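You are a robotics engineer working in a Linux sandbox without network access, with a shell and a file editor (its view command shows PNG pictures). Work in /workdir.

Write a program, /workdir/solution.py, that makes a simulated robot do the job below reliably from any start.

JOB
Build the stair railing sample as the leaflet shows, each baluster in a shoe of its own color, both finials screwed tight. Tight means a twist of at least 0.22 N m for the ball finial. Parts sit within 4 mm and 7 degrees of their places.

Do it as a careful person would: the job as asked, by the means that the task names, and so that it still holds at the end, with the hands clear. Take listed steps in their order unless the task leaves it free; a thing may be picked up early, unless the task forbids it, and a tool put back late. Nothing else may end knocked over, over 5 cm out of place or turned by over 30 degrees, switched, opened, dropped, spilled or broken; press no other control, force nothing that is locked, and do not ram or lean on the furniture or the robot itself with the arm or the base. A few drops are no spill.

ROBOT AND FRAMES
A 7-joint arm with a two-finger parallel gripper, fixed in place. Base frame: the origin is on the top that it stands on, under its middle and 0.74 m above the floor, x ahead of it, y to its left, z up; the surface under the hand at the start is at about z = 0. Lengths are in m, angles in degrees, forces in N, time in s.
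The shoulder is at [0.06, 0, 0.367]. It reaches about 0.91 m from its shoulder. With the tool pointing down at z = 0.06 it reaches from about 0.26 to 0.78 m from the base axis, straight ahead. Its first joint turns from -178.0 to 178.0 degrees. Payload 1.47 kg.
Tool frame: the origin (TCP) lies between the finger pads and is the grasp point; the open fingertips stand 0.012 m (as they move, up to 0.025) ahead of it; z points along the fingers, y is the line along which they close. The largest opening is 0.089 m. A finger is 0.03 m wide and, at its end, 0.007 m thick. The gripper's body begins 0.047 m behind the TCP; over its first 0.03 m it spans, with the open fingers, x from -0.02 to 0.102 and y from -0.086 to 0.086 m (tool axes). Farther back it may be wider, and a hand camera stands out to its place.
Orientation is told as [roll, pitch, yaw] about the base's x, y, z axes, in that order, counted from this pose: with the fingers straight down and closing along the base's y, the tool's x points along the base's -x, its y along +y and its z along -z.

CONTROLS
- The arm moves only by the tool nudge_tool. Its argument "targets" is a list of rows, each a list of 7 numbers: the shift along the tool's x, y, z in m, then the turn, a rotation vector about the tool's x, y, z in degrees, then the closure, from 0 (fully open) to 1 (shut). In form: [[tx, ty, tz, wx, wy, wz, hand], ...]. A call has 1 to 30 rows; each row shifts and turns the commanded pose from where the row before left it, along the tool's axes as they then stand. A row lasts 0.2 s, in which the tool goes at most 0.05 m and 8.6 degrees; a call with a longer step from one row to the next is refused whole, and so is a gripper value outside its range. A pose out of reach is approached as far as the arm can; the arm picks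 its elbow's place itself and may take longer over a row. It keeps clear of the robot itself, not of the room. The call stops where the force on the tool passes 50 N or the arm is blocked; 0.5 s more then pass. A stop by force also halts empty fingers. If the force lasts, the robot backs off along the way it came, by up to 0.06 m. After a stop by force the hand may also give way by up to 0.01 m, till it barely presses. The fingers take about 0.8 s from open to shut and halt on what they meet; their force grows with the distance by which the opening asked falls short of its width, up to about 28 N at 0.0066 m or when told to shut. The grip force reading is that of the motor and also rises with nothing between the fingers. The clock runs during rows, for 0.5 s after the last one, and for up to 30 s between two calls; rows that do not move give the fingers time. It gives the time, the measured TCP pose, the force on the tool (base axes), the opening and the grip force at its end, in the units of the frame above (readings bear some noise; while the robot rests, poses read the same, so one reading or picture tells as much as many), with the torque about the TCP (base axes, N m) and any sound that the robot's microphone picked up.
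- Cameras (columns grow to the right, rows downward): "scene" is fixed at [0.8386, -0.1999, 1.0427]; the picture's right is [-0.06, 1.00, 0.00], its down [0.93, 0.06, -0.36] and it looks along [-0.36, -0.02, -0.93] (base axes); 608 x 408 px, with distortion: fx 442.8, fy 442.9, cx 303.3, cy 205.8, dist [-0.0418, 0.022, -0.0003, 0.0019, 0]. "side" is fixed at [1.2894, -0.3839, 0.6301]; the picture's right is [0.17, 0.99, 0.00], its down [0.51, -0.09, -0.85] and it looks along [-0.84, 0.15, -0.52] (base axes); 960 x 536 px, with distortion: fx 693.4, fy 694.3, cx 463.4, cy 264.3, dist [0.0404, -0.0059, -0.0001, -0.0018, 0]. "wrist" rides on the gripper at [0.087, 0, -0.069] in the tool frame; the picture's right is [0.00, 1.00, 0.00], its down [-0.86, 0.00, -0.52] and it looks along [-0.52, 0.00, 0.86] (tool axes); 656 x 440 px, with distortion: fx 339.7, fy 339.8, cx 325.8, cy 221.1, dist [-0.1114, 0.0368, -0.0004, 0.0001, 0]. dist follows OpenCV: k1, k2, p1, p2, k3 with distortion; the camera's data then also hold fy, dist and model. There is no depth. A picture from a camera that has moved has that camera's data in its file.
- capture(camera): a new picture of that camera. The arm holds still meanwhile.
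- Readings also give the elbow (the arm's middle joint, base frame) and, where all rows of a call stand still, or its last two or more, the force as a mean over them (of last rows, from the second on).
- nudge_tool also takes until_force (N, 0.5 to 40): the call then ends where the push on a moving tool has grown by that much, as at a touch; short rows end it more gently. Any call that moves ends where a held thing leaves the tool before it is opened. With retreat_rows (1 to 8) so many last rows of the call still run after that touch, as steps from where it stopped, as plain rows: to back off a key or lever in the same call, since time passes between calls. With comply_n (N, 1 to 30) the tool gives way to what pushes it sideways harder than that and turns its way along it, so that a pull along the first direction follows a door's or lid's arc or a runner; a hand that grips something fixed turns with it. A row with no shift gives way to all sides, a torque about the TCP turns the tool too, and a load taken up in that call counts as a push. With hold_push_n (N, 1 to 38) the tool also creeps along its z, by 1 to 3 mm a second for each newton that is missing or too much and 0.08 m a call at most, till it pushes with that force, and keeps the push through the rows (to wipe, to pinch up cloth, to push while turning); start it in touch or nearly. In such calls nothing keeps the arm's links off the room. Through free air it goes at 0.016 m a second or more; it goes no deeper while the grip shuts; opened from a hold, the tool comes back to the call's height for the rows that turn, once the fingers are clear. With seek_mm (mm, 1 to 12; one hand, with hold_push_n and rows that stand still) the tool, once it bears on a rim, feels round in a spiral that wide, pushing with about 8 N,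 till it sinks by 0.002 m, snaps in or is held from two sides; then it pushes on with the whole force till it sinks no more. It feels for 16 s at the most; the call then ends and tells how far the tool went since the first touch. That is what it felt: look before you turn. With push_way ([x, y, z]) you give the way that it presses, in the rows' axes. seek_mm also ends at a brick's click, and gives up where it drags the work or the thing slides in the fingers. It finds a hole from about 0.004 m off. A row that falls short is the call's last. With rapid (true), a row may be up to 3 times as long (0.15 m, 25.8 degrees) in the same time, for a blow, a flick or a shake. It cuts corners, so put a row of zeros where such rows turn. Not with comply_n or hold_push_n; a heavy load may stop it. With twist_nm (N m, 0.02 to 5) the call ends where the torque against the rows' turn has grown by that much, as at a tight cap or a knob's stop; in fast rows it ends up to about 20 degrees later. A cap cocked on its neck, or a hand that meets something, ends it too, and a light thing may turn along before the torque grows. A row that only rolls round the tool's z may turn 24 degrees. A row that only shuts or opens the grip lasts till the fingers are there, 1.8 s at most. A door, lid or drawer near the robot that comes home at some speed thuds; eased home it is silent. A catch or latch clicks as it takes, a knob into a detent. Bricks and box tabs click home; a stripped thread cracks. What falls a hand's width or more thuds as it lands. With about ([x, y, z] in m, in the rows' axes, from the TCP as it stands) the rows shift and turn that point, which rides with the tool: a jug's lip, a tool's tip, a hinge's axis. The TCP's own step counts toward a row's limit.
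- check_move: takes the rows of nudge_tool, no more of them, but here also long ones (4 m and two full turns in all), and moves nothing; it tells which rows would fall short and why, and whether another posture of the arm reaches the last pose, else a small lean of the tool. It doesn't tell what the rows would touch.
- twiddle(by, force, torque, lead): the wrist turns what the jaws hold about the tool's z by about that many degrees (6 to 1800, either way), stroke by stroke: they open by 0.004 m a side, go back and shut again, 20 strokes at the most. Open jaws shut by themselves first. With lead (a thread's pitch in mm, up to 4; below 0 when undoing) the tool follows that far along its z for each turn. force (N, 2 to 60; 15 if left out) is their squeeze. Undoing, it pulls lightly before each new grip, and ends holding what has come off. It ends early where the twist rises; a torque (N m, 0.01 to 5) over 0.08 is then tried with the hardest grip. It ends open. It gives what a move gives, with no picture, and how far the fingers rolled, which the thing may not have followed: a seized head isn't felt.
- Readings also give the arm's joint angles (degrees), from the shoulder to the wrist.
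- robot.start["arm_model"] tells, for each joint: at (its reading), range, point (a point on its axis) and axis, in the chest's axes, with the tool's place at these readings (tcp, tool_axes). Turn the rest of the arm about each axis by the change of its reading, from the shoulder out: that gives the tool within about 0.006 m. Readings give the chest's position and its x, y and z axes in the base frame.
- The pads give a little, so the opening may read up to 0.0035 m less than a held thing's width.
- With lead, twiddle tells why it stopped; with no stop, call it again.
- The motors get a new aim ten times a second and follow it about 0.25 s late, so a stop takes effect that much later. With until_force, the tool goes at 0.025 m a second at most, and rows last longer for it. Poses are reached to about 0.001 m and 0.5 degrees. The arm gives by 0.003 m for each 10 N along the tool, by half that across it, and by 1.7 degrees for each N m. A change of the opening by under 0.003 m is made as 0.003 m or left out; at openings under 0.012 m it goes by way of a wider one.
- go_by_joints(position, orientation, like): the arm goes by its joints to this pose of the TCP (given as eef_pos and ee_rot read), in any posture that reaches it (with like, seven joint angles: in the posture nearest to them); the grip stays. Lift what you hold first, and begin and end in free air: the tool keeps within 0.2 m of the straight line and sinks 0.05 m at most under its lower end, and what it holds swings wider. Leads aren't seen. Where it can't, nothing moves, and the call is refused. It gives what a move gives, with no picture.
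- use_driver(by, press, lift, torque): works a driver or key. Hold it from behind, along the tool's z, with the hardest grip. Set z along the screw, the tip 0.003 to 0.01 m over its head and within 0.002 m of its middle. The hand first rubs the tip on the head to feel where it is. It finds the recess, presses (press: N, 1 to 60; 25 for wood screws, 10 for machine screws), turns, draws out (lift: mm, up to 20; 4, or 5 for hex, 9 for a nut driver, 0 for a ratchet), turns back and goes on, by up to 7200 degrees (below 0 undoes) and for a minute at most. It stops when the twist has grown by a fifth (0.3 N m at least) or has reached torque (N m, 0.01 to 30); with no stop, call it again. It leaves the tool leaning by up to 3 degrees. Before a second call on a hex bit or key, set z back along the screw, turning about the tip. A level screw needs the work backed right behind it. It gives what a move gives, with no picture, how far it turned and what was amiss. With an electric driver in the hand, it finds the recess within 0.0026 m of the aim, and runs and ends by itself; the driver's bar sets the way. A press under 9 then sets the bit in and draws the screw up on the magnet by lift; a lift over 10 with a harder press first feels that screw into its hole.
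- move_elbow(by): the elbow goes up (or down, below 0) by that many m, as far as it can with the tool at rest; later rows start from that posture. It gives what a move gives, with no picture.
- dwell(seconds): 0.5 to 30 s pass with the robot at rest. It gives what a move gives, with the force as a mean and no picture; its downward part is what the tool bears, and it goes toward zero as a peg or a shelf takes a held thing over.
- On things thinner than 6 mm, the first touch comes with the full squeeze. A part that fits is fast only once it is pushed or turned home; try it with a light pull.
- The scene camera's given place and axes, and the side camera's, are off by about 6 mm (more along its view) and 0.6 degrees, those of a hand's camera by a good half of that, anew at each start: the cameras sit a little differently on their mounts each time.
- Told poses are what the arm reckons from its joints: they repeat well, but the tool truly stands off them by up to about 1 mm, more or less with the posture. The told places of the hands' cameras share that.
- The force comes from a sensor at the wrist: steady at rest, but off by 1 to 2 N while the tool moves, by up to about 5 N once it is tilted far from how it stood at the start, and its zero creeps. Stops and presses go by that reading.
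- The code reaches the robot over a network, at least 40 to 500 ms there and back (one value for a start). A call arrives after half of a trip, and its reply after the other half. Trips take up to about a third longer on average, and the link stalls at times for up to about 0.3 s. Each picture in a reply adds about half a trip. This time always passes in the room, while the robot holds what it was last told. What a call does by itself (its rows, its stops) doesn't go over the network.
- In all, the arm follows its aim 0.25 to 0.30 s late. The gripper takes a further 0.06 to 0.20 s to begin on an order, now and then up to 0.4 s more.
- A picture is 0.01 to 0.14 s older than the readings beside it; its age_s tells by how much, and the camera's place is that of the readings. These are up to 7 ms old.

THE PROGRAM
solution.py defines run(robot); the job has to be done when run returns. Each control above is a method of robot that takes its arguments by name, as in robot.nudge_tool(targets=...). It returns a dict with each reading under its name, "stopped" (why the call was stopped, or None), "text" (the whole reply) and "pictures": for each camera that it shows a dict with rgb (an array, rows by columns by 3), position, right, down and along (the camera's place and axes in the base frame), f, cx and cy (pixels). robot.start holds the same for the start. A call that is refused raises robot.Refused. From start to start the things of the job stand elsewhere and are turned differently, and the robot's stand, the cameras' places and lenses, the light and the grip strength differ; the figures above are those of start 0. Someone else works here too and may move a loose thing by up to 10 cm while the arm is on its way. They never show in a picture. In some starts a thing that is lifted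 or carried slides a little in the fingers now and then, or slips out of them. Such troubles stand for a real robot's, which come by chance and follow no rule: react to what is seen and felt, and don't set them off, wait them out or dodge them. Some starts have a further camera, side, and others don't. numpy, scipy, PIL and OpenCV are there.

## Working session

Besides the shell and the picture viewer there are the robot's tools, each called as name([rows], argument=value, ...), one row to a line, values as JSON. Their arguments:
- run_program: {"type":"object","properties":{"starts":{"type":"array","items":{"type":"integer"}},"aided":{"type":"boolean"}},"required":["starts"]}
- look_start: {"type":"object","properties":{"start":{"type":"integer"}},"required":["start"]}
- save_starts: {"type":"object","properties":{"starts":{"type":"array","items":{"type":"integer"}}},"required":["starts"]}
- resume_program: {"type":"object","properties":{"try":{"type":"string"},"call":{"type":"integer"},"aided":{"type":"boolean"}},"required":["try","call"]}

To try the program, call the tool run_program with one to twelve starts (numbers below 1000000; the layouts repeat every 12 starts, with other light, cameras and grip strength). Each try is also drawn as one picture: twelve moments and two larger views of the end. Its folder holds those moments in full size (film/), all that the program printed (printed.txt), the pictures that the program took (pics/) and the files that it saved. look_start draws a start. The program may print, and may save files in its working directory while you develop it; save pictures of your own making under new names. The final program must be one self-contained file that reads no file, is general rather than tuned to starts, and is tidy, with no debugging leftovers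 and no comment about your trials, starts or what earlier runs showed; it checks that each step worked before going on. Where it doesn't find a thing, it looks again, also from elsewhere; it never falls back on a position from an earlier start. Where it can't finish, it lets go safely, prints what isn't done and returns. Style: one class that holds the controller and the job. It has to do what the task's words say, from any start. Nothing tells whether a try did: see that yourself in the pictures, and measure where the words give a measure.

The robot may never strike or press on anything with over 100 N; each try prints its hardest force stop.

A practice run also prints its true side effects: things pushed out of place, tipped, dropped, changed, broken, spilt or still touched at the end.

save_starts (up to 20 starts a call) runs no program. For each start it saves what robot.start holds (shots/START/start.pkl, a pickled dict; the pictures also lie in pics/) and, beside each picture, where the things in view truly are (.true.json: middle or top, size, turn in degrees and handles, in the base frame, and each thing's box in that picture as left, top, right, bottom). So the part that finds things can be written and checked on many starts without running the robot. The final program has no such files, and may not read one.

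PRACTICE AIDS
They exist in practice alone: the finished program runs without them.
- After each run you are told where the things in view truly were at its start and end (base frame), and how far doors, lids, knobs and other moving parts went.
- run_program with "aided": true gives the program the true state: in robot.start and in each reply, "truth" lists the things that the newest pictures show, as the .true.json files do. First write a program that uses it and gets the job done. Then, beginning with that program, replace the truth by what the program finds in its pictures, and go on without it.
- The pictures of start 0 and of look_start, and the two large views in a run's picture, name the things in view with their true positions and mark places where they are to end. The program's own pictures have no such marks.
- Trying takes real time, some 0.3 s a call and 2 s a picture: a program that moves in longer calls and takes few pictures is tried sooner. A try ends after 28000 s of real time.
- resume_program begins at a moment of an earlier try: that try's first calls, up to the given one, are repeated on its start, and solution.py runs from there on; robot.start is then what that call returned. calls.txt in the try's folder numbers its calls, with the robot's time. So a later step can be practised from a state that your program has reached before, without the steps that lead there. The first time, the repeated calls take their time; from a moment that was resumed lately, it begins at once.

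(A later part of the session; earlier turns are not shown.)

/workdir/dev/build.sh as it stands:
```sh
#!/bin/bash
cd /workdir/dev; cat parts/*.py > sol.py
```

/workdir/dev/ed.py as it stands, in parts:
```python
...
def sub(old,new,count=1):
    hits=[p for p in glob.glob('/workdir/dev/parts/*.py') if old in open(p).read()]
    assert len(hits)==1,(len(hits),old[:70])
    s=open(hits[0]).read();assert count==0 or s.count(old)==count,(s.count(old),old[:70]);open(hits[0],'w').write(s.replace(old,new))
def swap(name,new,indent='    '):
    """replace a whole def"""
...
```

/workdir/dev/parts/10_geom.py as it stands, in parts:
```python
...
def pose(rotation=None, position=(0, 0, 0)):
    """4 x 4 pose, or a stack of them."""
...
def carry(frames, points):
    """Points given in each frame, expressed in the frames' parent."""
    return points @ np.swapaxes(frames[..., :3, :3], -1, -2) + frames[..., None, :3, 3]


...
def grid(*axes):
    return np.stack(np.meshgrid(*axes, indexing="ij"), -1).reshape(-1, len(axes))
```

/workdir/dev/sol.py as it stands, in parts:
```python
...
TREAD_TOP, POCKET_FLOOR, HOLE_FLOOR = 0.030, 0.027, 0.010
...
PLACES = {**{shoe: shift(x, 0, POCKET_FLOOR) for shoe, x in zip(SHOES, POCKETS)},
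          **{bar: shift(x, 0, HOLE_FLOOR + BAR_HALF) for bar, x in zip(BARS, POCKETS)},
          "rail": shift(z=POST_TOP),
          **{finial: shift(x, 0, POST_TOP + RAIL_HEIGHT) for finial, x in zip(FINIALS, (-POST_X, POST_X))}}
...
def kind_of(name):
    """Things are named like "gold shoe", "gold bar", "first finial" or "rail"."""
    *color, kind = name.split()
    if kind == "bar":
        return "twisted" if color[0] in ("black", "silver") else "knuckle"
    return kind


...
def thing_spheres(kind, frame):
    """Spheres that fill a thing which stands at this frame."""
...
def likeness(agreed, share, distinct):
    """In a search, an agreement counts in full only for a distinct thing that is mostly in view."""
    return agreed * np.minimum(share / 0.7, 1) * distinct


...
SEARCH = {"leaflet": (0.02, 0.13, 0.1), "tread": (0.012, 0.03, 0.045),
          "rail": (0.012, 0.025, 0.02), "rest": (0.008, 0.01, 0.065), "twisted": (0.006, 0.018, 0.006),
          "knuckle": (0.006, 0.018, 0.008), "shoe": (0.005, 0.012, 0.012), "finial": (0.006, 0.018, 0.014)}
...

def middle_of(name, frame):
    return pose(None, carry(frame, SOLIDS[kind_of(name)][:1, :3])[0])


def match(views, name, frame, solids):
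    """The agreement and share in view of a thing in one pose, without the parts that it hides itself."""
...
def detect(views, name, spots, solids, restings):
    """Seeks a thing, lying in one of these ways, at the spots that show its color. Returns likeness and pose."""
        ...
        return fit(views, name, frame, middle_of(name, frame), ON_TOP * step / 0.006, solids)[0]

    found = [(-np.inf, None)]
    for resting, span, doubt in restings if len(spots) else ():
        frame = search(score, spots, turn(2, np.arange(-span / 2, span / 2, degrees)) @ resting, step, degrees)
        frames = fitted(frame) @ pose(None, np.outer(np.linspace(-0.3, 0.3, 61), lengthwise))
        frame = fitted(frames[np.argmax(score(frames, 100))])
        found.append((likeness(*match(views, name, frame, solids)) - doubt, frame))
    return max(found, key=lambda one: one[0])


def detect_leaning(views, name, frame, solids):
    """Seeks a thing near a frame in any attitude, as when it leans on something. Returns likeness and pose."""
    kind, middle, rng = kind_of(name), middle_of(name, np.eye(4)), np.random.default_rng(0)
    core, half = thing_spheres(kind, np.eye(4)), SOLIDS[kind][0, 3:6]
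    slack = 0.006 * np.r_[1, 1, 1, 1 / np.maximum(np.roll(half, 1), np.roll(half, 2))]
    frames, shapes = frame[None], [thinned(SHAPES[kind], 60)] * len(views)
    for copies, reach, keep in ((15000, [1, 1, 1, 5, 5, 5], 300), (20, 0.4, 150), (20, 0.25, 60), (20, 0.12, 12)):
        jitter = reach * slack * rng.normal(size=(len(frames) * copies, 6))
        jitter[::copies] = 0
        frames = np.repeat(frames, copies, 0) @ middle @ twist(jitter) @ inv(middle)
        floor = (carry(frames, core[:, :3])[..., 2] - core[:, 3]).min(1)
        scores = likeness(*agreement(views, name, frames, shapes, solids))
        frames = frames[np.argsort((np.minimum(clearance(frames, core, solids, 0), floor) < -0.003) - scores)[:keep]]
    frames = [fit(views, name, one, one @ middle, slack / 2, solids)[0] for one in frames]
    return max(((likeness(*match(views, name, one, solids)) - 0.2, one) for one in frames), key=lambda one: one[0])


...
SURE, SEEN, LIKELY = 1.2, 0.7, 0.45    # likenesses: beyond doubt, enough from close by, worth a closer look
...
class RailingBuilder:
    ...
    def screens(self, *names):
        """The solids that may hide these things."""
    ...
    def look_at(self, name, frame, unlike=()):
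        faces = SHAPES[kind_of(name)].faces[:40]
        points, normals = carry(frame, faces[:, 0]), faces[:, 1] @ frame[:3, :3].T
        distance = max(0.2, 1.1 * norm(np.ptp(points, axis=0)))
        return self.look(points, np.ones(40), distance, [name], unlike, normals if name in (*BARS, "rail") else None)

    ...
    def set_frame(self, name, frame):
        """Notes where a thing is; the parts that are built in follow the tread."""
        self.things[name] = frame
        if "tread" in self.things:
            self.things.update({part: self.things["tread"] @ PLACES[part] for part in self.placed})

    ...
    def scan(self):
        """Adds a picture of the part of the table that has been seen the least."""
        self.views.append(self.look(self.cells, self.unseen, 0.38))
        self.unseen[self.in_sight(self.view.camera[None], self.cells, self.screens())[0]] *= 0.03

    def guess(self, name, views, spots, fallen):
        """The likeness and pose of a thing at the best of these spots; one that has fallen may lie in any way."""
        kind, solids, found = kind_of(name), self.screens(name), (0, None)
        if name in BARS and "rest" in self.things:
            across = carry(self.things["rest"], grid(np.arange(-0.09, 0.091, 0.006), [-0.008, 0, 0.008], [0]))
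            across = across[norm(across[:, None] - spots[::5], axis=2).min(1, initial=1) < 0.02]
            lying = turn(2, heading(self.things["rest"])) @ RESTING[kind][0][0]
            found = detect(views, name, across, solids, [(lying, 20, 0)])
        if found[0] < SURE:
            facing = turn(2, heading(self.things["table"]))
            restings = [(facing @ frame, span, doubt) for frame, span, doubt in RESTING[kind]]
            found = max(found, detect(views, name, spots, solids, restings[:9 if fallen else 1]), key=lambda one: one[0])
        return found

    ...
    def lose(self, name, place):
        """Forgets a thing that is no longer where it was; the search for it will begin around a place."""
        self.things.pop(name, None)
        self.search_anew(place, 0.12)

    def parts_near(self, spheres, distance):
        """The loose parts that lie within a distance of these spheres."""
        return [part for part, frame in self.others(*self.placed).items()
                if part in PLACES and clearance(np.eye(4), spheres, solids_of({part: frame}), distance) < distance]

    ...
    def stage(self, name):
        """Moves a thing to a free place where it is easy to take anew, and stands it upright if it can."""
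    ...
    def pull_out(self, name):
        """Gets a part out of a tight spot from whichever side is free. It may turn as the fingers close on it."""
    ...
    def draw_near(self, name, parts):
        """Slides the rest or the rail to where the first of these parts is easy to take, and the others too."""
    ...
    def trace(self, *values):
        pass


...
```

```bash
cd /workdir/dev; cat parts/80_job.py parts/99_run.py
```

```text
    # ------------------------------------------------------------ the job

    def unbuilt(self):
        return [name for name in PLACES if name not in self.placed]

    def pair_finials(self):
        """The finials are alike, so the one that is nearer to the first post goes there."""
        post = self.things["tread"] @ PLACES[FINIALS[0]]
        frames = sorted((self.things[name] for name in FINIALS), key=lambda frame: gap(post, frame)[0])
        self.things.update(zip(FINIALS, frames))

    def fetch(self, name):
        """Takes a part so that it can be put in its place, after making it ready where that is needed."""
        for _ in range(5):
            cost, grip, posture = self.choose_grip(name, GRIPS[kind_of(name)], self.things["tread"] @ PLACES[name])
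            if cost < EASY or not self.make_ready(name):
                break
        else:
            cost, grip, posture = self.choose_grip(name, GRIPS[kind_of(name)], self.things["tread"] @ PLACES[name])
        if np.isinf(cost):
            self.lose(name, self.things[name][:3, 3])
            raise RuntimeError(f"there is no grip on the {name}")
        self.take(name, grip, posture)

    def make_ready(self, name):
        """Moves a part to where it is easier to take. Tells whether there was a way to."""
        on_rest = inv(self.things["rest"] @ shift(z=0.018))
        lying = [bar for bar in BARS if (np.abs(on_rest @ self.things[bar])[:3, 3] < [0.1, 0.04, 0.004]).all()]
        if name in lying:
            return self.draw_near("rest", lying)
        return self.stage(name) or name == "rail" and self.draw_near(name, [name]) or self.pull_out(name)

    def is_begun(self, name):
        """Whether a part has been left on or in its place."""
        if name not in self.things:
            return False
        offsets = inv(self.things["tread"] @ PLACES[name]) @ variants(name, self.things[name])
        return any(np.less(gap(offset, shift(z=max(offset[2, 3], 0))), [0.004, 10]).all() for offset in offsets)

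    def grasp_anew(self, name):
        """Takes hold of a part that has been left on or in its place, without lifting it."""
        grips, costs, _ = GRIPS[kind_of(name)]
        frames = variants(name, self.things[name])
        for grip in grips[np.argsort(costs + self.tightness(name, frames, grips, False).min(0))[:40]]:
            way, starts, strain = self.options(name, frames, grip, False)
            if len(way) and fitting(name, grip[None])[0]:
                best = np.argmin(strain)
                return self.grasp(name, SYMMETRIES[kind_of(name)][way[best]] @ grip, starts[best])
        raise RuntimeError(f"there is no grip on the {name}")

    def line_up(self):
        """Brings the held part to just above its place."""
        name = self.held
        if name in BARS and self.opening > BAR_WIDTH + 0.0021:
            raise RuntimeError(f"the {name} is held by its corners")
        place = inv(self.things["tread"]) @ self.bring(self.things["tread"] @ PLACES[name])
        if name in FINIALS and self.tool[2, 2] > -np.cos(np.radians(7)):
            raise RuntimeError(f"the {name} is held askew")
        self.confirm("tread")
        self.settle(shift(z=SEATS[kind_of(name)][0]) @ self.things["tread"] @ place @ inv(self.hold))

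    def seat(self):
        """Lowers the held part into its place, feeling for that where it stops short. Returns the height left."""
        name = self.held
        height = self.tool[2, 3] - (self.tool @ self.hold)[2, 3] + PLACES[name][2, 3]
        self.lower(height, 5)
        before, seeks = np.inf, [] if name in BARS else [4, 6, 4]
        while not self.slipped():
            short = self.tool[2, 3] - height
            self.trace("short", short * 1e3)
            if short < SEATS[kind_of(name)][1]:
                return short
            if short < before - 0.001:
                self.press(8, 6)
            elif seeks:
                self.press(8, 2, seek_mm=seeks.pop())
            else:
                break
            before = short
        raise RuntimeError(f"the {name} did not go into its place")

    def twiddle(self, degrees):
        """Turns the finial between the fingers. Returns how far down its thread that took it, and why it ended."""
        reply = self.robot.twiddle(by=degrees, force=15, torque=TIGHT, lead=float(np.sign(degrees) * 1000 * LEAD))
        stopped = self.note(reply)
        self.closure = 1 - self.opening / FULL_OPENING
        return LEAD * reply["fingers rolled"] / 360, stopped or ""

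    def screw(self, height):
        """Turns the held finial down its stud by about this height, till it is tight."""
        name, self.held = self.held, None
        for _ in range(4):
            sunk, stopped = self.twiddle(1080)
            height -= sunk
            if stopped:
                break
        if "twist" in stopped and height > 0.003:
            self.twiddle(-360)
        self.held = name
        if "twist" not in stopped or height > 0.003:
            self.let_go(shift(z=max(height, 0)) @ self.things["tread"] @ PLACES[name])
            raise RuntimeError(f"the {name} is not screwed home yet")

    def verify(self, name):
        """Makes sure, if need be from several sides, that a part sits in its place."""
        views, sitting = [], False
        for attempt in range(5):
            target = "tread" if sitting else name
            views.append(self.look_at(target, self.things[target], views) if attempt else self.capture())
            tracked = self.confirm("tread")
            score, share, frame = self.refit(name, self.things[name], CLOSE_BY)
            distance, angle = gap(self.things[name], frame)
            self.trace("sits", name, score, share, untwist(inv(self.things[name]) @ frame))
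            sitting = sitting or score > SEEN and share > 0.3 and distance < 0.005 and angle < 7
            if sitting and (tracked or name in SHOES):
                break
        if not sitting:
            self.placed.remove(name)
            self.lose(name, self.things[name][:3, 3])
            raise RuntimeError(f"the {name} does not show in its place")

    def install(self, name):
        """One attempt to build a part in."""
        if self.is_begun(name):
            self.grasp_anew(name)
        else:
            if not self.held:
                self.fetch(name)
            self.line_up()
        height = self.seat()
        if name in FINIALS:
            self.screw(height)
        self.placed.append(name)
        self.bumps, self.balks = [], []
        self.let_go(self.tool @ self.hold)
        self.verify(name)

    def get_clear(self):
        """Notes what has slipped out of the hand, and draws the hand out of a tight spot."""
        self.nudge([STILL] * 3)
        if self.slipped():
            self.lose_around(self.held, (self.tool @ self.hold)[:3, 3])
            self.held = None
        if not self.held and self.closure == 1:
            self.set_opening(self.opening + PLAY)
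        if clearance(self.tool, self.load(), solids_of(self.things)) < (0.01 if self.held else 0.03):
            way_out = shift(z=RISE[kind_of(self.held)]) @ self.tool if self.held else empty_path(self.tool)[-1]
            self.glide(way_out, pace=0.01)

    def put_aside(self):
        """Sets what is held down out of the way; if it is held too oddly for that, just as it hangs."""
        load = self.load()
        hanging = shift(z=(load[:, 2] + load[:, 3]).max() + 0.002) @ DOWN @ self.hold
        for targets in [*self.stages(self.held), self.free_places(self.held, hanging)]:
            try:
                return self.set_down(targets)
            except RuntimeError:
                if self.slipped():
                    raise
        self.set_down(targets, watching=False)

    def review(self):
        """Makes sure that the parts which are built in, but not yet held by others, still sit in their places."""
        covered_shoes = [shoe for shoe, bar in zip(SHOES, BARS) if bar in self.placed]
        for name in [] if "rail" in self.placed else self.placed[::-1]:
            if name not in covered_shoes:
                self.verify(name)

    def recover(self, thoroughly):
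        """Gets ready for another attempt after a step went wrong."""
        self.get_clear()
        for name in self.unbuilt()[:1]:
            if self.tread_start is not None and "tread" in self.things and name not in (*self.things, self.held):
                self.find_on_place(name)
        if thoroughly:
            if self.held:
                self.put_aside()
            if self.placed:
                self.find_missing(fallen=True)
                self.review()

    def work(self):
        """Does all that is still to be done."""
        if self.tread_start is None:
            self.survey()
        self.find_missing(fallen=True)
        if not self.placed and not self.held:
            self.make_room()
        for name in self.unbuilt():
            if name == FINIALS[0] and not self.held:
                self.pair_finials()
            self.install(name)
        self.restore_rest()
        self.look_at("tread", self.things["tread"])

    def give_up(self):
        """Sets down what is still held, draws the hand back and tells what is not done."""
        try:
            self.get_clear()
            if self.held:
                self.put_aside()
        except (RuntimeError, self.robot.Refused):
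            if self.held and not self.slipped():
                self.glide(shift(z=-self.tool[2, 3]) @ self.tool, pace=0.005, until_force=4)
                self.let_go(self.tool @ self.hold)
        undone = [f"the {name} is not built in" for name in self.unbuilt()]
        undone += ["the baluster rest is not back in its place"] if self.rest_stops else []
        print(f"Not done: {'; '.join(undone) or 'the last look at the railing'}.")

    def build(self):
        """Works till the job is done, or till it has gone wrong too often."""
        setbacks = []
        while setbacks.count(len(self.placed)) < 10:
            try:
                if setbacks:
                    self.recover(setbacks.count(len(self.placed)) % 2 == 0)
                self.work()
                return print("The railing is built.")
            except (RuntimeError, self.robot.Refused) as trouble:
                print(f"Trouble: {trouble}.")
                self.trace("TROUBLE", trouble)
                setbacks.append(len(self.placed))
        self.give_up()

    def trace(self, *values):
        pass


def run(robot):
    RailingBuilder(robot).build()
```

```bash
cd /workdir/dev; cat parts/00_head.py parts/30_shapes.py; cat mkres.py
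```

```text
"""Builds the stair railing sample: shoes, balusters, handrail and finials, in the leaflet's order.

Everything is found by fitting the parts' known shapes to camera pictures. The arm's postures and
ways are planned against a box model of what was found, and every step is checked by sight or touch.
"""
from types import SimpleNamespace

import cv2
import numpy as np
from numpy.linalg import inv, norm
from scipy.optimize import least_squares
from scipy.spatial.transform import Rotation


# ---------------------------------------------------------------- the things and the room

COLORS = ("black", "gold", "silver", "copper")
POCKETS = (-0.084, -0.028, 0.028, 0.084)
POST_X, POST_WIDTH, POST_TOP, STUD_TOP = 0.142, 0.040, 0.156, 0.195
TREAD_TOP, POCKET_FLOOR, HOLE_FLOOR = 0.030, 0.027, 0.010
SHOE_WIDTH, SHOE_HEIGHT = 0.030, 0.020
BAR_WIDTH, BAR_HALF, TWIST_PERIOD = 0.012, 0.078, 0.02
RAIL_WIDTH, RAIL_HEIGHT = 0.048, 0.028
BALL_RADIUS, BALL_CENTRE, FINIAL_HEIGHT, LEAD = 0.018, 0.029, 0.047, 0.00125
TABLE_HALF, LEAFLET_SLOPE = np.array([0.6, 0.35]), 63

SHOES, BARS = [f"{color} shoe" for color in COLORS], [f"{color} bar" for color in COLORS]
FINIALS = ["first finial", "second finial"]

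# The parts in the leaflet's order, with their places in the frame of the tread.
PLACES = {**{shoe: shift(x, 0, POCKET_FLOOR) for shoe, x in zip(SHOES, POCKETS)},
          **{bar: shift(x, 0, HOLE_FLOOR + BAR_HALF) for bar, x in zip(BARS, POCKETS)},
          "rail": shift(z=POST_TOP),
          **{finial: shift(x, 0, POST_TOP + RAIL_HEIGHT) for finial, x in zip(FINIALS, (-POST_X, POST_X))}}

# Rounded boxes in each thing's frame: middle, half sizes, radius of the edges[, degrees of slope].
SOLIDS = {
    "tread": [[0, 0, 0.015, 0.175, 0.055, 0.015, 0.004]] + [
        [x, 0, *rest] for x in (-POST_X, POST_X) for rest in (
            (0.045, 0.024, 0.024, 0.015, 0), (0.093, 0.020, 0.020, 0.063, 0),
            (0.170, 0.004, 0.004, 0.025, 0.004))],
    "shoe": [[0, 0, 0.00625, 0.015, 0.015, 0.00625, 0], [0, 0, 0.01, 0.0105, 0.0105, 0.01, 0]],
    "twisted": [[0, 0, 0, 0.006, 0.006, BAR_HALF, 0], [0, 0, 0, 0.0085, 0.0085, 0.042, 0.008]],
    "knuckle": [[0, 0, 0, 0.006, 0.006, BAR_HALF, 0], [0, 0, 0, 0.0115, 0.0115, 0.021, 0.006]],
    "rail": [[0, 0, 0.014, 0.170, 0.024, 0.014, 0.005]],
    "finial": [[0, 0, BALL_CENTRE] + [BALL_RADIUS] * 4, [0, 0, 0.006, 0.017, 0.017, 0.006, 0.006]],
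    "rest": [[0, y, 0.006, 0.1, 0.007, 0.006, 0] for y in (-0.055, 0.055)] + [
        [x, 0, 0.002, 0.006, 0.055, 0.002, 0] for x in (-0.05, 0.05)],
    "leaflet": [[0, -0.011, 0.1235, 0.215, 0.155, 0.028, 0, LEAFLET_SLOPE], [0, 0.05, 0.09, 0.215, 0.05, 0.09, 0]],
    "finger": [[0, 0.0035, -0.02, 0.0155, 0.0035, 0.02, 0]],
    "table": [[0, 0, -0.5, 3, 3, 0.5, 0], [0, 0.85, 0.5, 3, 0.5, 2, 0],
              [1.12, 0, 0, 0.5, 1, 0.11, 0], [1.15, 0.25, 0, 0.5, 0.15, 0.3, 0]],
    "stand": [[0, 0.04, 0.087, 0.14, 0.18, 0.014, 0], [0, 0.04, 0.03, 0.11, 0.11, 0.16, 0.11],
              [0.06, 0, 0.2, 0.066, 0.066, 0.16, 0.06], [-0.1, 0.18, 0.5, 0.04, 0.04, 0.45, 0.04]],
}
SOLIDS = {kind: np.array([(*box, 0)[:8] for box in boxes], float) for kind, boxes in SOLIDS.items()}

# The turns under which a thing looks the same.
QUARTERS = turn(2, [0, 90, 180, 270])
SYMMETRIES = {"shoe": QUARTERS, "rail": turn(2, [0, 180]), "finial": turn(2, np.arange(0, 360, 15)),
              "twisted": np.concatenate([QUARTERS, turn(0, 180) @ QUARTERS])}
SYMMETRIES["knuckle"], SYMMETRIES["rest"] = SYMMETRIES["twisted"], SYMMETRIES["rail"]

# Spheres that cover the arm: link, middle, radius.
ARM = np.array([
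    (1, 0, 0.06, 0, 0.062), (1, 0, 0.1, 0, 0.055), (1, 0, 0.095, 0.07, 0.05), (1, 0, 0.06, 0.125, 0.055),
    (1, 0, 0, 0.19, 0.055), (2, 0.02, 0, 0.25, 0.056), (2, 0.0525, 0.03, 0.293, 0.056),
    (3, 0, -0.02, 0, 0.058), (3, 0, -0.08, 0, 0.052), (3, -0.04, -0.075, 0.05, 0.045),
    (3, -0.075, -0.045, 0.075, 0.05), (3, -0.0775, 0, 0.085, 0.05), (3, -0.0775, 0, 0.145, 0.048),
    (4, 0, 0, -0.145, 0.047), (4, 0, -0.025, -0.1, 0.044), (4, 0, -0.047, -0.05, 0.038),
    (4, 0, -0.042, 0, 0.046), (5, 0, 0.025, 0, 0.048), (5, -0.04, 0.025, 0, 0.048),
    (5, -0.076, 0.02, -0.01, 0.048), (5, -0.076, 0, 0, 0.046), (5, -0.076, 0, 0.045, 0.046)])
FULL_OPENING = 0.0887


def kind_of(name):
    """Things are named like "gold shoe", "gold bar", "first finial" or "rail"."""
    *color, kind = name.split()
    if kind == "bar":
        return "twisted" if color[0] in ("black", "silver") else "knuckle"
    return kind


def variants(name, frames):
    """All frames in which a thing stands just as in one of these."""
    return (frames[..., None, :, :] @ SYMMETRIES[kind_of(name)]).reshape(-1, 4, 4)


def fingertip(opening):
    """How far the fingertips stand ahead of the TCP."""
    return np.sqrt(0.055 ** 2 - (opening / 2 - 0.0089) ** 2) - 0.030


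def hand_spheres(opening):
    """Spheres (x, y, z, radius) that cover the gripper and its camera, in the tool's frame."""
    pad = [(x, 0.0035, z, 0.0035) for x in np.linspace(-0.012, 0.012, 4) for z in -np.arange(0.0035, 0.04, 0.008)]
    corners = [(x, y, 0, 0) for x in (-0.0155, 0.0155) for y in (0, 0.007)]
    back = [(x, 0.008, z, 0.005) for x in (-0.005, 0.005) for z in (-0.012, -0.022, -0.032)]
    link = [(0, 0.011, -0.046, 0.012), (0, 0.023, -0.056, 0.013), (0, 0.034, -0.068, 0.014)]
    finger = np.array(pad + corners + back + link) + [0, opening / 2, fingertip(opening), 0]
    body = [(0, y, -0.069, 0.022) for y in (-0.03, 0, 0.03)] + [
        (0, -0.018, -0.103, 0.036), (0, 0.018, -0.103, 0.036), (0, 0, -0.135, 0.044), (0, 0, -0.168, 0.052),
        (-0.037, 0, -0.1, 0.023), (0.06, 0, -0.105, 0.02), (0.091, -0.008, -0.083, 0.026),
        (0.091, 0.008, -0.083, 0.026)]
    return np.vstack([finger, finger * [1, -1, 1, 1], body])


def thing_spheres(kind, frame):
    """Spheres that fill a thing which stands at this frame."""
    spheres = []
    for box in SOLIDS[kind]:
        radius = box[3:6].min()
        middles = grid(*[np.linspace(radius - h, h - radius, int(np.ceil(h / radius - 0.05))) for h in box[3:6]])
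        spheres.append(np.c_[carry(frame, middles + box[:3]), np.full(len(middles), radius)])
    return np.vstack(spheres)


def solids_of(things):
    """The boxes of these things: frames, half sizes without the rounding, radii."""
    frames = np.array([frame for name, frame in things.items() for _ in SOLIDS[kind_of(name)]])
    boxes = np.vstack([SOLIDS[kind_of(name)] for name in things])
    return frames @ pose(None, boxes[:, :3]) @ turn(0, boxes[:, 7]), boxes[:, 3:6] - boxes[:, 6:7], boxes[:, 6]


def from_edge(table, points):
    """How far each point lies inside the table's edges."""
    return (TABLE_HALF - np.abs(carry(inv(table), points)[..., :2])).min(-1)


def box_distance(points, frame, half, radius):
    outside = np.abs((points - frame[:3, 3]) @ frame[:3, :3]) - half
    x, y, z = outside[..., 0], outside[..., 1], outside[..., 2]
    inside = np.minimum(np.maximum(np.maximum(x, y), z), 0)
    return np.sqrt(np.maximum(x, 0) ** 2 + np.maximum(y, 0) ** 2 + np.maximum(z, 0) ** 2) + inside - radius


def clearance(frames, spheres, solids, limit=0.05):
    """Least distance, up to a limit, between the solids and the spheres carried by each frame."""
    flat = frames.reshape(-1, 4, 4)
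    middle = (spheres[:, :3].min(0) + spheres[:, :3].max(0)) / 2
    extent = (norm(spheres[:, :3] - middle, axis=1) + spheres[:, 3]).max()
    middles, points = carry(flat, middle[None])[:, 0], carry(flat, spheres[:, :3])
    least = np.full(len(flat), limit)
    for box in zip(*solids):
        near = (box_distance(middles, *box) - extent < least) & (least > -0.01)
        if near.any():
            least[near] = np.minimum(least[near], (box_distance(points[near], *box) - spheres[:, 3]).min(1))
    return least.reshape(frames.shape[:-2])


def arm_clearance(links, things, load):
    """Least distance of the arm from the things, from itself, and from the hand with its load."""
    room = {name: frame for name, frame in things.items() if name != "stand"}
    pole = [part[-1:] for part in solids_of({"stand": things["stand"]})]
    spheres = [ARM[ARM[:, 0] == link, 1:] for link in range(6)]
    spheres.append(load[(load[:, 3] > 0.0055) | (load[:, 3] == 0)] * [-1, -1, 1, 1])
    least = np.inf
    for link in range(1, 6):
        for solids in (solids_of(room), pole) if link < 3 else (solids_of(things),):
            least = np.minimum(least, clearance(links[link], spheres[link], solids))
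    middles = [carry(link, one[:, :3]) for link, one in zip(links, spheres)]
    for inner, outer in ((1, 4), (1, 5), (1, 6), (2, 6), (3, 6), (4, 6)):
        for middle, radius in zip(np.moveaxis(middles[inner], -2, 0), spheres[inner][:, 3] - 0.012 * (inner == 4)):
            span = middles[outer] - middle[..., None, :]
            least = np.minimum(least, (np.sqrt(dot(span, span)) - spheres[outer][:, 3]).min(-1) - radius)
    return least
import sys
# mkres.py RUN CALL lostname [stop-after-name]
run,call,lost=sys.argv[1],int(sys.argv[2]),sys.argv[3];stop=sys.argv[4] if len(sys.argv)>4 else ''
open('/workdir/solution.py','w').write(f'''import sys;sys.path.insert(0,'/workdir/dev')
from dbg import *
import traceback
def run(robot):
    sol.print=lambda t:None if t.startswith('Trouble') else print(t[:60])
    b=Dev(robot);b.restore({run!r},max(k for k in pickle.load(open('/workdir/runs/{run}/snaps.pkl','rb')) if k<={call}));b.robot.n={call};b.note(robot.start);b.closure=1-b.opening/FULL_OPENING
    b.stop_after={stop!r}
    if {lost!r}: b.held=None;b.lose_around({lost!r},b.tool[:3,3])
    try: b.build()
    except Exception as e: print(traceback.format_exc()[-600:] if not isinstance(e,StopIteration) else 'stopped')
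    finally: b.dump();say('END cpu %.0f'%time.process_time())
''')
```

```bash
cd /workdir/dev; cat parts/60_control.py
```

```text
# ---------------------------------------------------------------- the controller and the job

SURE, SEEN, LIKELY = 1.2, 0.7, 0.45    # likenesses: beyond doubt, enough from close by, worth a closer look
EASY = 13                              # the cost up to which a grip is used as it is
TIGHT = 0.33                           # N m, well above the twist that the job asks for
ROOM = 0.0015                          # m, the least gap that a grip leaves to other things
HEADROOM = 0.85                        # m, the hand stays below the room's cameras
STILL = np.zeros(6)
# For each kind: from how far above its place it is lowered by feel, and how far above it counts as seated.
SEATS = {"shoe": (0.006, 0.0013), "twisted": (0.041, 0.01), "knuckle": (0.041, 0.01), "rail": (0.043, 0.0025),
         "finial": (0.015, 0.0093)}
# For each kind: the ways in which it may be set down on the table, the best first.
STAGES = {kind: [RESTING[kind][way][0] for way in ways] for kind, ways in (
    ("shoe", (0, 2)), ("twisted", (1,)), ("knuckle", (1,)), ("rail", (0, 4)), ("finial", (1, 0)))}


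class RailingBuilder:
    """Keeps track of the things, drives the arm among them, and builds the railing step by step.

    A step that does not work raises RuntimeError; the job then gets clear, looks again and repeats it.
    """

    def __init__(self, robot):
        self.robot = robot
        self.rng = np.random.default_rng(0)
        self.things = {"stand": np.eye(4)}
        self.placed, self.rest_stops, self.tread_start = [], [], None
        self.held, self.hold, self.sighted = None, None, None
        self.views, self.cells, self.unseen = [], None, None
        self.bumps, self.balks, self.reserved = [], [], {}
        self.closure, self.width = 0.0, 0.0
        self.mount, self.mount_doubt, self.cast = np.eye(4), 0.005, None
        self.note(robot.start)
        self.view = self.wrist_view(robot.start["pictures"]["wrist"])
        self.eye = inv(self.tool) @ self.view.camera

    # ------------------------------------------------------------ moving

    def note(self, reply):
        """Takes in the readings of a reply. Returns why the call was stopped, if it was."""
        self.opening, self.joints = reply["opening"], np.radians(reply["joint angles"])
        self.tool = pose(Rotation.from_euler("xyz", reply["ee_rot"], degrees=True).as_matrix() @ DOWN[:3, :3],
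                         reply["eef_pos"])
        return reply["stopped"]

    def nudge(self, rows, **options):
        return self.note(self.robot.nudge_tool(
            targets=[[*map(float, row), float(self.closure)] for row in rows], **options))

    def glide(self, *targets, pace=0.02, **options):
        """Straight moves of the tool through these poses. Returns why the arm stopped, if it did."""
        rows, here = [], self.tool
        for target in targets:
            distance, angle = gap(here, target)
            count = int(max(distance / pace, angle / (250 * pace))) + 1
            frames = [blend(here, target, k / count) for k in range(count + 1)]
            rows += [untwist(inv(a) @ b) * [1, 1, 1, *[180 / np.pi] * 3] for a, b in zip(frames, frames[1:])]
            here = target
        rows += [] if options else [STILL]
        for start in range(0, len(rows), 30):
            stopped = self.nudge(rows[start:start + 30], **options)
            if stopped:
                return stopped
        return None

    def settle(self, target):
        """Brings the tool to a pose nearby, as exactly as the arm can."""
        for share in (1, 0.7, 0.6):
            distance, angle = gap(self.tool, target)
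            if (distance > 0.0005 or angle > 0.3) and self.glide(blend(self.tool, target, share), pace=0.015):
                raise RuntimeError("the arm was stopped")
        if gap(self.tool, target)[0] > 0.003:
            self.balks.append(self.joints)
            raise RuntimeError("the arm fell short")

    def press(self, force, rows, **options):
        """Lets the tool creep downwards till it pushes with this force."""
        self.nudge([STILL] * rows, hold_push_n=force, push_way=(-self.tool[2, :3]).tolist(), **options)

    def slipped(self):
        return self.held and self.opening < self.width - 0.007

    def set_opening(self, opening):
        closure = float(np.clip(1 - opening / FULL_OPENING, 0, 1))
        if abs(closure - self.closure) > 0.005:
            self.closure = closure
            self.nudge([STILL])

    def others(self, *names):
        return {name: frame for name, frame in self.things.items() if name not in names}

    def load(self):
        """The spheres of the hand and of what it holds."""
        hand = hand_spheres(self.opening)
        return np.vstack([hand, thing_spheres(kind_of(self.held), self.hold)]) if self.held else hand

    def effort(self, joints, weight):
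        """A cost for postures that are far away, or like those that the arm has balked at."""
        return weight * travel(joints, self.joints) + sum(2 * (travel(joints, balk) < 0.7) for balk in self.balks)

    def way_to(self, goal, steady=False):
        """The stops of a clear way to a posture. What is held is kept steady if possible, else over the table."""
        load, table = self.load(), self.things["table"]
        solids = solids_of({**self.things, "table": shift(z=-0.01) @ table})
        brink = min(from_edge(table, np.array([self.tool, forward(goal)[0]])[:, :3, 3]).min(), 0.075) - 0.04

        def room(joints, rng, over_table):
            tools, links = forward(joints)
            heights = tools[:, 2, :3] @ load[:, :3].T + tools[:, 2, 3:]
            gaps = [clearance(tools, load, solids), arm_clearance(links, self.things, load),
                    HEADROOM - heights.max(1), 0.1 * joint_margin(joints)]
            gaps += [0.45 * (heights - load[:, 3]).min(1)] if rng or self.held not in FINIALS else []
            gaps += [from_edge(table, tools[:, :3, 3]) - brink] if over_table else []
            return np.min(gaps, 0)

        manners = [(None, True), (self.rng, True), (self.rng, False)]
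        for manner in manners[:1] if steady else manners if self.held else manners[2:]:
            stops = route(self.joints, goal, lambda joints: room(joints, *manner), manner[0])
            if stops:
                return stops
        return None

    def go(self, goal):
        """Goes to a posture, planning anew where the arm leaves the way. Tells whether it got there."""
        for _ in range(4):
            stops = self.way_to(goal)
            if not stops:
                break
            kept = all(self.swing(start, end) for start, end in zip([self.joints] + stops, stops))
            if kept or np.less(gap(self.tool, forward(goal)[0]), [0.01, 3]).all():
                self.nudge([STILL])
                return True
        self.balks.append(goal)
        return False

    def swing(self, start, end):
        """A straight joint move, in halves where it is too curved for one call. Tells whether the arm kept to it.

        A part is carried slowly, since one that slipped out would roll on at the speed of the hand.
        """
        tools, span = forward(np.linspace(start, end, 5)[1:])[0], np.abs(end - start).max()
        angles = Rotation.from_matrix(tools[-1, :3, :3] @ DOWN[:3, :3].T).as_euler("xyz", degrees=True)
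        if near_chord(start, end) and (span < 0.6 or not self.held):
            stopped = self.glide(*tools, pace=0.016) if self.held else None
            try:
                if not stopped and np.abs(self.joints - end).max() > (0.06 if self.held else 0.002):
                    stopped = self.note(self.robot.go_by_joints(
                        position=tools[-1, :3, 3].tolist(), orientation=angles.tolist(), like=np.degrees(end).tolist()))
            except self.robot.Refused:
                if span > 0.25 and not self.held:
                    return self.swing(start, (start + end) / 2) and self.swing((start + end) / 2, end)
                stopped = self.glide(tools[-1])
            if self.slipped() or stopped and "robot's body" not in stopped:
                raise RuntimeError("the arm was stopped on its way")
            return not stopped and np.abs(self.joints - end).max() < 0.5
        return self.swing(start, (start + end) / 2) and self.swing((start + end) / 2, end)

    # ------------------------------------------------------------ seeing

    def hand_outline(self, margin):
        hand = hand_spheres(self.opening)
        return np.c_[carry(self.tool, hand[:, :3]), hand[:, 3] + margin]

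    def wrist_view(self, picture):
        return make_view(picture, self.hand_outline(self.mount_doubt), self.mount, self.cast)

    def room_view(self, picture):
        links = forward(self.joints)[1]
        arm = [(*carry(links[int(link)], np.array([middle]))[0], radius) for link, *middle, radius in ARM]
        return make_view(picture, np.vstack([self.hand_outline(0.01), arm, thing_spheres("stand", np.eye(4))]))

    def capture(self):
        self.view = self.wrist_view(self.robot.capture(camera="wrist")["pictures"]["wrist"])
        return self.view

    def screens(self, *names):
        """The solids that may hide these things."""
        things = self.others("table", *names)
        if self.held in names:
            side = shift(0, self.width / 2, fingertip(self.opening))
            things.update({"left finger": self.tool @ side, "right finger": self.tool @ turn(2, 180) @ side})
        elif self.held:
            things[self.held] = self.tool @ self.hold
        return solids_of(things)

    def in_sight(self, cameras, points, solids):
        """Which points each of these places of the hand camera would show."""
        frame = cv2.erode(self.view.open, np.ones((41, 41), np.uint8))
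        sight = points - cameras[:, None, :3, 3]
        pixels = project(self.view, carry(inv(cameras), points), np.eye(4))
        return ((read(frame, pixels) > 0) & (dot(sight, sight) < 0.56 ** 2) & (unit(sight)[..., 2] < -0.55)
                & ~hidden(cameras[:, None, :3, 3], points, solids))

    def look(self, points, weights, distance, names=(), unlike=(), normals=None):
        """Takes a picture from a place nearby that shows the most of these points, unlike earlier views."""
        count = 500
        targets = points[self.rng.choice(len(points), count, p=weights / weights.sum())]
        if np.ptp(points, axis=0).max() < distance:
            targets[:] = np.average(points, 0, weights)
        azimuth, roll = self.rng.uniform(0, 360, (2, count))
        cameras = (pose(None, targets) @ turn(2, azimuth) @ turn(1, 180 - self.rng.uniform(0, 50, count))
                   @ turn(2, roll) @ turn(0, -6) @ shift(z=-distance * self.rng.uniform(0.9, 1.3, count)))
        tools = cameras @ inv(self.eye)
        free = clearance(tools, self.load(), solids_of(self.things)) > 0.025
        cameras, tools = cameras[free], tools[free]
        facing = 1 if normals is None else np.abs(dot(unit(cameras[:, None, :3, 3] - points), normals))
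        shown = facing * self.in_sight(cameras, points, self.screens(*names)) @ weights
        cost = 12 * (1 - shown / shown.max(initial=1e-9))
        for view in unlike:
            cost += 2 * np.maximum(np.einsum("nij,ij->n", cameras[:, :3, :3], view.camera[:3, :3]) - 1, 0)
        for batch in np.array_split(np.argsort(cost), 4):
            index, joints, strain = ways(tools[batch, None], self.things, self.load(), 100)
            total = cost[batch[index]] + strain ** 2 / 2 + self.effort(joints, 1.5)
            if len(index) and self.go(joints[np.argmin(total)]):
                break
        return self.capture()

    def look_at(self, name, frame, unlike=()):
        faces = SHAPES[kind_of(name)].faces[:40]
        points, normals = carry(frame, faces[:, 0]), faces[:, 1] @ frame[:3, :3].T
        distance = max(0.2, 1.1 * norm(np.ptp(points, axis=0)))
        return self.look(points, np.ones(40), distance, [name], unlike, normals if name in (*BARS, "rail") else None)

    def refit(self, name, frame, slack):
        """Fits a thing to the latest picture. Returns its agreement, its share in view and its pose."""
        solids = self.screens(name)
        frame = fit([self.view], name, frame, middle_of(name, frame), slack, solids, reaches=(7, 4, 3, 2, 1.5, 1.5))[0]
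        return *match([self.view], name, frame, solids)[:2], frame

    def set_frame(self, name, frame):
        """Notes where a thing is; the parts that are built in follow the tread."""
        self.things[name] = frame
        if "tread" in self.things:
            self.things.update({part: self.things["tread"] @ PLACES[part] for part in self.placed})
```

```bash
cd /workdir/dev; cat ed.py; cat dbg.py; cat wrapf.py
```

```text
import glob
def sub(old,new,count=1):
    hits=[p for p in glob.glob('/workdir/dev/parts/*.py') if old in open(p).read()]
    assert len(hits)==1,(len(hits),old[:70])
    s=open(hits[0]).read();assert count==0 or s.count(old)==count,(s.count(old),old[:70]);open(hits[0],'w').write(s.replace(old,new))
def swap(name,new,indent='    '):
    """replace a whole def"""
    import re
    hits=[p for p in glob.glob('/workdir/dev/parts/*.py') if '\n'+indent+'def '+name+'(' in open(p).read()]
    assert len(hits)==1,(hits,name)
    s=open(hits[0]).read();i=s.index('\n'+indent+'def '+name+'(')+1
    m=re.search(r'\n+(?= {0,%d}[^ \n])'%len(indent),s[i:]);j=i+m.start() if m else len(s.rstrip('\n'))
    open(hits[0],'w').write(s[:i]+new.strip('\n')+s[j:] if new else s[:i].rstrip('\n')+s[j:])
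import sys,time,pickle
sys.path.insert(0,'/workdir/dev')
from w import *
import sol
np.set_printoptions(precision=4,suppress=True,linewidth=200)
LOG=open('log.txt','w')
def say(*a):
    print(*[('%.2f'%x if isinstance(x,float) else (x*1000).round(1) if isinstance(x,np.ndarray) else x) for x in a],file=LOG,flush=True)
class Spy:
    """logs every call"""
    def __init__(s,r): s.r=r;s.start=r.start;s.Refused=r.Refused;s.n=0;s.truth=None;s.last=r.start
    def __getattr__(s,k):
        def f(**a):
            s.n+=1
            try: r=getattr(s.r,k)(**a)
            except Exception as e: say('  #%d %s REFUSED %s'%(s.n,k,e),{x:np.round(y,3).tolist() for x,y in a.items() if x!='targets'},'from',s.last['joint angles']);raise
            if r.get('truth'): s.truth=r['truth']
            o={x:y for x,y in a.items() if x not in('targets','position','orientation','like','camera')}
            if k!='capture' and k!='check_move':
                s.last=r
                say('  #%d %s t%.0f p%s r%s F%s M%s op%.4f %s %s'%(s.n,k[:3],r['time_s'],r['eef_pos'],r['ee_rot'],r['contact_force'],r['moment'],r['opening'],o or '',r.get('stopped') or ''))
                extra=[l for l in r['text'].split('\n') if not l.split(':')[0] in('time_s','eef_pos','ee_rot','contact_force','moment','opening','finger_force','joint angles','elbow','chest position','chest axes','mean force','stops so far',"joints allow a turn about the tool's z of")]
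                if k=='go_by_joints' and np.abs(np.subtract(a['like'],r['joint angles'])).max()>8: extra.append('POSTURE OFF %s'%np.subtract(r['joint angles'],a['like']).round(0))
                if extra: say('     TEXT',' | '.join(extra)[:500])
            return r
        return f
KEYS=('balks','bumps','reserved','things','placed','rest_stops','tread_start','held','hold','sighted','closure','width','mount','mount_doubt','cast','eye','cells','unseen','rng','tool','joints','opening')
class Dev(RailingBuilder):
    def __init__(s,robot):
        if 'wrist' not in robot.start.get('pictures',{}): robot.start['pictures']=robot.capture(camera='wrist')['pictures']
        s.log=[];s.offs={};s.snaps={};super().__init__(Spy(robot))
    def wrist_view(s,p):
        s.log.append(dict(p={**p,'rgb':cv2.imencode('.png',p['rgb'])[1]},tool=s.tool,opening=s.opening,things=dict(s.things),held=s.held,hold=s.hold,mount=s.mount,cast=s.cast,n=s.robot.n,joints=s.joints,truth=s.robot.truth))
        say('  pic',len(s.log)-1)
        return super().wrist_view(p)
    def capture(s):
        v=super().capture()
        th=dict(s.things)
        if s.held: th[s.held]=s.tool@s.hold
        for n,F in th.items():
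            key={'rail':'handrail','rest':'baluster rest','tread':'stair tread'}.get(n) or ('finial' if 'finial' in n else n.split()[0]+' shoe' if 'shoe' in n else n.split()[0]+' '+kind_of(n) if 'bar' in n else None)
            T=s.tr(key) if key else []
            if not T: continue
            c=carry(F,np.array([[0,0,{'shoe':.01,'rail':.014,'finial':.0235,'tread':.098,'rest':.006}.get(kind_of(n),0)]]))[0]
            t=min(T,key=lambda t:norm(c-t[0]));d=t[0]-c
            if n==s.held: say('  TRUEHOLD',n,s.tool[:3,:3].T@d,'tilt',t[2],'est %.0f'%np.degrees(np.arccos(min(F[2,2],1))),'yaw',t[1],'est %.0f'%heading(F))
            elif norm(d)>.004 and (len(T)>1 or 'finial' not in n or norm(d)<.02) and norm(d-s.offs.get(n,0))>.002: s.offs[n]=d;say('  OFF',n,d,'tilt',t[2])
        return v
    def trace(s,*a): say(*a,'#%d'%s.robot.n) if a[0]=='TROUBLE' else say('*',*a)
    def install(s,n): say('INSTALL',n,'call',s.robot.n,'cpu %.0f'%time.process_time());s.snap();super().install(n);n==s.stop_after and next(iter(()))
    stop_after=''
    def snap(s): s.snaps[s.robot.n]=pickle.dumps({k:getattr(s,k) for k in KEYS});pickle.dump(s.snaps,open('snaps.pkl','wb'))
    def restore(s,run,n):
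        for k,v in pickle.loads(pickle.load(open(f'/workdir/runs/{run}/snaps.pkl','rb'))[n]).items(): setattr(s,k,v)
        s.robot.n=n
    def dump(s):
        for k in range(0,len(s.log),40): pickle.dump(s.log[k:k+40],open('log_%02d.pkl'%(k//40),'wb'))
    def cheat(s,lay):
        W=world_from_truth(layout(lay),1);W['first finial'],W['second finial']=W.pop('left finial'),W.pop('right finial');s.things=W
        T=W['tread'];V=[];pts=carry(T,grid(np.linspace(-.17,.17,12),[-.05,0,.05],[.031]))
        for k in range(4): V.append(s.look(pts,np.ones(len(pts)),.24,['tread'],V))
        T,M=fit(V,'tread',T,T,ON_TOP,s.screens('tread'),[.004]*3+[.008]*3,(10,7,5,3,2,1.5,1.5));s.things['tread']=T
        s.mount,s.mount_doubt,s.cast=M,.002,np.median([v.cast for v in V],0);s.eye=s.eye@M
    def save_state(s,name): pickle.dump({k:getattr(s,k) for k in('things','placed','held','hold','closure','mount','mount_doubt','cast','eye')},open(f'/workdir/dev/state_{name}.pkl','wb'));say('STATE',name,'at call',s.robot.n)
    def load_state(s,name):
        for k,v in pickle.load(open(f'/workdir/dev/state_{name}.pkl','rb')).items(): setattr(s,k,v)
    def tr(b,key): return [(t['centre'],t['yaw'],t.get('tilt')) for t in b.robot.truth or [] if all(k in t['name'] for k in key.split())]

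class Faulty(Dev):
    """drops things on the way"""
    chance={'shoe':.6,'finial':.3,'rail':.8,'twisted':.0,'knuckle':.0}
    def __init__(s,robot):
        s.left=None;s.dropped={};super().__init__(robot);s.frng=np.random.default_rng(int(abs(robot.start['pictures']['wrist']['f'])*1000))
    def take(s,name,grip,posture):
        s.left=None;super().take(name,grip,posture)
        if s.dropped.get(name,0)<1 and s.frng.random()<s.chance[kind_of(name)]: s.left=s.frng.uniform(0,.35)
    def nudge(s,rows,**o):
        if s.held and s.left is not None and not o and s.closure==1:
            for k,row in enumerate(rows):
                s.left-=norm(row[:3])
                if s.left<0:
                    s.left=None;s.dropped[s.held]=s.dropped.get(s.held,0)+1;c=1-(s.opening+.012)/FULL_OPENING
                    s.note(s.robot.nudge_tool(targets=[[*map(float,r),1. if i<k-1 else c] for i,r in enumerate(rows[:k+3])]))
                    say('INJECT',s.held,s.tool[:3,3]);super().nudge([STILL]);s.after=s.held
                    return 'the held thing left the tool'
        return super().nudge(rows,**o)
import sys;sys.path.insert(0,'/workdir/dev')
from dbg import *
import traceback
def run(robot):
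    sol.print=lambda t:None if t.startswith('Trouble') else print(t[:60])
    b=Faulty(robot)
    try: b.build()
    except Exception as e: print(traceback.format_exc()[-900:])
    finally: b.dump();say('END cpu %.0f'%time.process_time())
```

```bash
cd /workdir/dev; python3 - <<'E'
from ed import *
swap('find','''
    def look_closely(self, name, frame, spots, fallen):
        """The likeness and pose of a thing at about this frame, from close by. One that fell may lean on another."""
        for _ in range(1 + fallen):
            self.views.append(self.look_at(name, frame, self.views[-1:]))
        found = [self.guess(name, self.views[-1 - fallen:], spots, True)]
        if fallen and name in PLACES and found[0][0] < 1:
            found.append(detect_leaning(self.views[-3:], name, frame, self.screens(name)))
        return best_of(found)

    def find(self, name, fallen=False):
        """Seeks a thing in the pictures so far, and looks again from nearer or elsewhere till it is sure."""
        step, hunch = SEARCH[kind_of(name)][0], (0, None)
        spots = self.spots(step, 0.02, name)
        if fallen and name in PLACES:
            top = grid(np.arange(-0.12, 0.121, step), np.arange(-0.05, 0.051, step), [TREAD_TOP])
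            spots = np.vstack([spots, carry(self.things["tread"], top)])
        for attempt in range(10):
            if attempt or not self.views:
                self.scan()
            score, frame = self.guess(name, self.views[-12:], spots, fallen or attempt > 1)
            self.trace("guess", name, score, frame if frame is None else frame[:3, 3])
            if score > LIKELY * (0.7 ** attempt if fallen else 1) and (score < SURE or fallen):
                near = norm(spots[:, :2] - frame[:2, 3], axis=1) < 4 * step
                score, frame = self.look_closely(name, frame, spots[near], fallen)
                self.trace("close", name, score, frame if frame is None else frame[:3, 3])
                spots, hunch = spots[~near] if score < LIKELY else spots, best_of([hunch, (score, frame)])
            if score > max(SEEN, 1 - 0.06 * attempt):
                return self.set_frame(name, frame)
            if attempt == 4 and fallen and name in PLACES and hunch[0] > 0.7 * LIKELY and not self.held:
                self.things[name] = hunch[1]
                if self.free_up(name):
                    return None
                del self.things[name]
        raise RuntimeError(f"the {name} is not to be found")
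''')
sub('''            found = max(found, detect(views, name, spots, solids, restings[:9 if fallen else 1]), key=lambda one: one[0])''',
'''            found = best_of([found, detect(views, name, spots, solids, restings if fallen else restings[:1])])''')
sub('''    return max(found, key=lambda one: one[0])


def detect_leaning''','''    return best_of(found)


def detect_leaning''')
sub('''    return max(((likeness(*match(views, name, one, solids)) - 0.2, one) for one in frames), key=lambda one: one[0])''',
'''    return best_of([(likeness(*match(views, name, one, solids)) - 0.2, one) for one in frames])''')
sub('''def middle_of(name, frame):''','''def best_of(found):
    """The best of these pairs of a likeness and a pose."""
    return max(found, key=lambda one: one[0])


def middle_of(name, frame):''')
sub('''        return self.stage(name) or name == "rail" and self.draw_near(name, [name]) or self.pull_out(name)
''','''        return self.move_aside(name) or self.pull_out(name) or self.free_up(name)

    def move_aside(self, name):
        return self.stage(name) or name == "rail" and self.draw_near(name, [name])

    def free_up(self, name):
        """Moves a loose part away that hems this one in, and finds it anew. Tells whether there was a way to."""
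        frame = self.things[name]
        for part in self.parts_near(thing_spheres(kind_of(name), frame), 0.015):
            if part != name and self.move_aside(part):
                self.lose(name, frame[:3, 3])
                self.find(name, fallen=True)
                return True
        return False
''')
E
sh build.sh; python3 mkres.py 034_start63 62 "black shoe" "black shoe"
```

```text
(no output)
```

resume_program(try="034_start63", call=62, aided=true)

```text
start 63: the program ran to its end; ended at 409 s after 124 calls; force stops 0; side effects: none; picture: runs/035_start63/film.png
truly, at the start (base frame, m): black baluster shoe middle [0.427, 0.128, 0.01], turned 135.0 degrees; black twisted baluster middle [0.701, -0.384, 0.018], turned 113.0 degrees; gold baluster shoe middle [0.331, 0.199, 0.01], turned 160.0 degrees; gold knuckle baluster middle [0.721, -0.432, 0.018], turned 113.0 degrees; silver baluster shoe middle [0.554, -0.025, 0.01], turned -143.0 degrees; silver twisted baluster middle [0.741, -0.48, 0.018], turned 113.0 degrees; copper baluster shoe middle [0.471, 0.044, 0.01], turned -18.0 degrees; copper knuckle baluster middle [0.681, -0.336, 0.018], turned 113.0 degrees; oak handrail middle [0.548, -0.113, 0.014], turned 138.0 degrees; ball finial middle [0.254, -0.166, 0.018], turned 19.0 degrees; ball finial middle [0.223, 0.084, 0.018], turned 95.0 degrees
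truly, at the end (base frame, m): black baluster shoe middle [0.529, -0.252, 0.037], turned 47.0 degrees; black twisted baluster middle [0.701, -0.384, 0.018], turned 113.0 degrees; gold baluster shoe middle [0.331, 0.199, 0.01], turned 160.0 degrees; gold knuckle baluster middle [0.721, -0.432, 0.018], turned 113.0 degrees; silver baluster shoe middle [0.554, -0.025, 0.01], turned -143.0 degrees; silver twisted baluster middle [0.741, -0.48, 0.018], turned 113.0 degrees; copper baluster shoe middle [0.471, 0.044, 0.01], turned -18.0 degrees; copper knuckle baluster middle [0.681, -0.336, 0.018], turned 113.0 degrees; oak handrail middle [0.273, -0.297, 0.014], turned 180.0 degrees; ball finial middle [0.254, -0.166, 0.018], turned 19.0 degrees; ball finial middle [0.223, 0.084, 0.018], turned 95.0 degrees; stair tread middle [0.468, -0.195, 0.098], turned 137.0 degrees; baluster rest middle [0.711, -0.408, 0.006], turned 113.0 degrees; railing leaflet middle [0.493, -0.567, 0.133], turned 130.0 degrees
stopped
```

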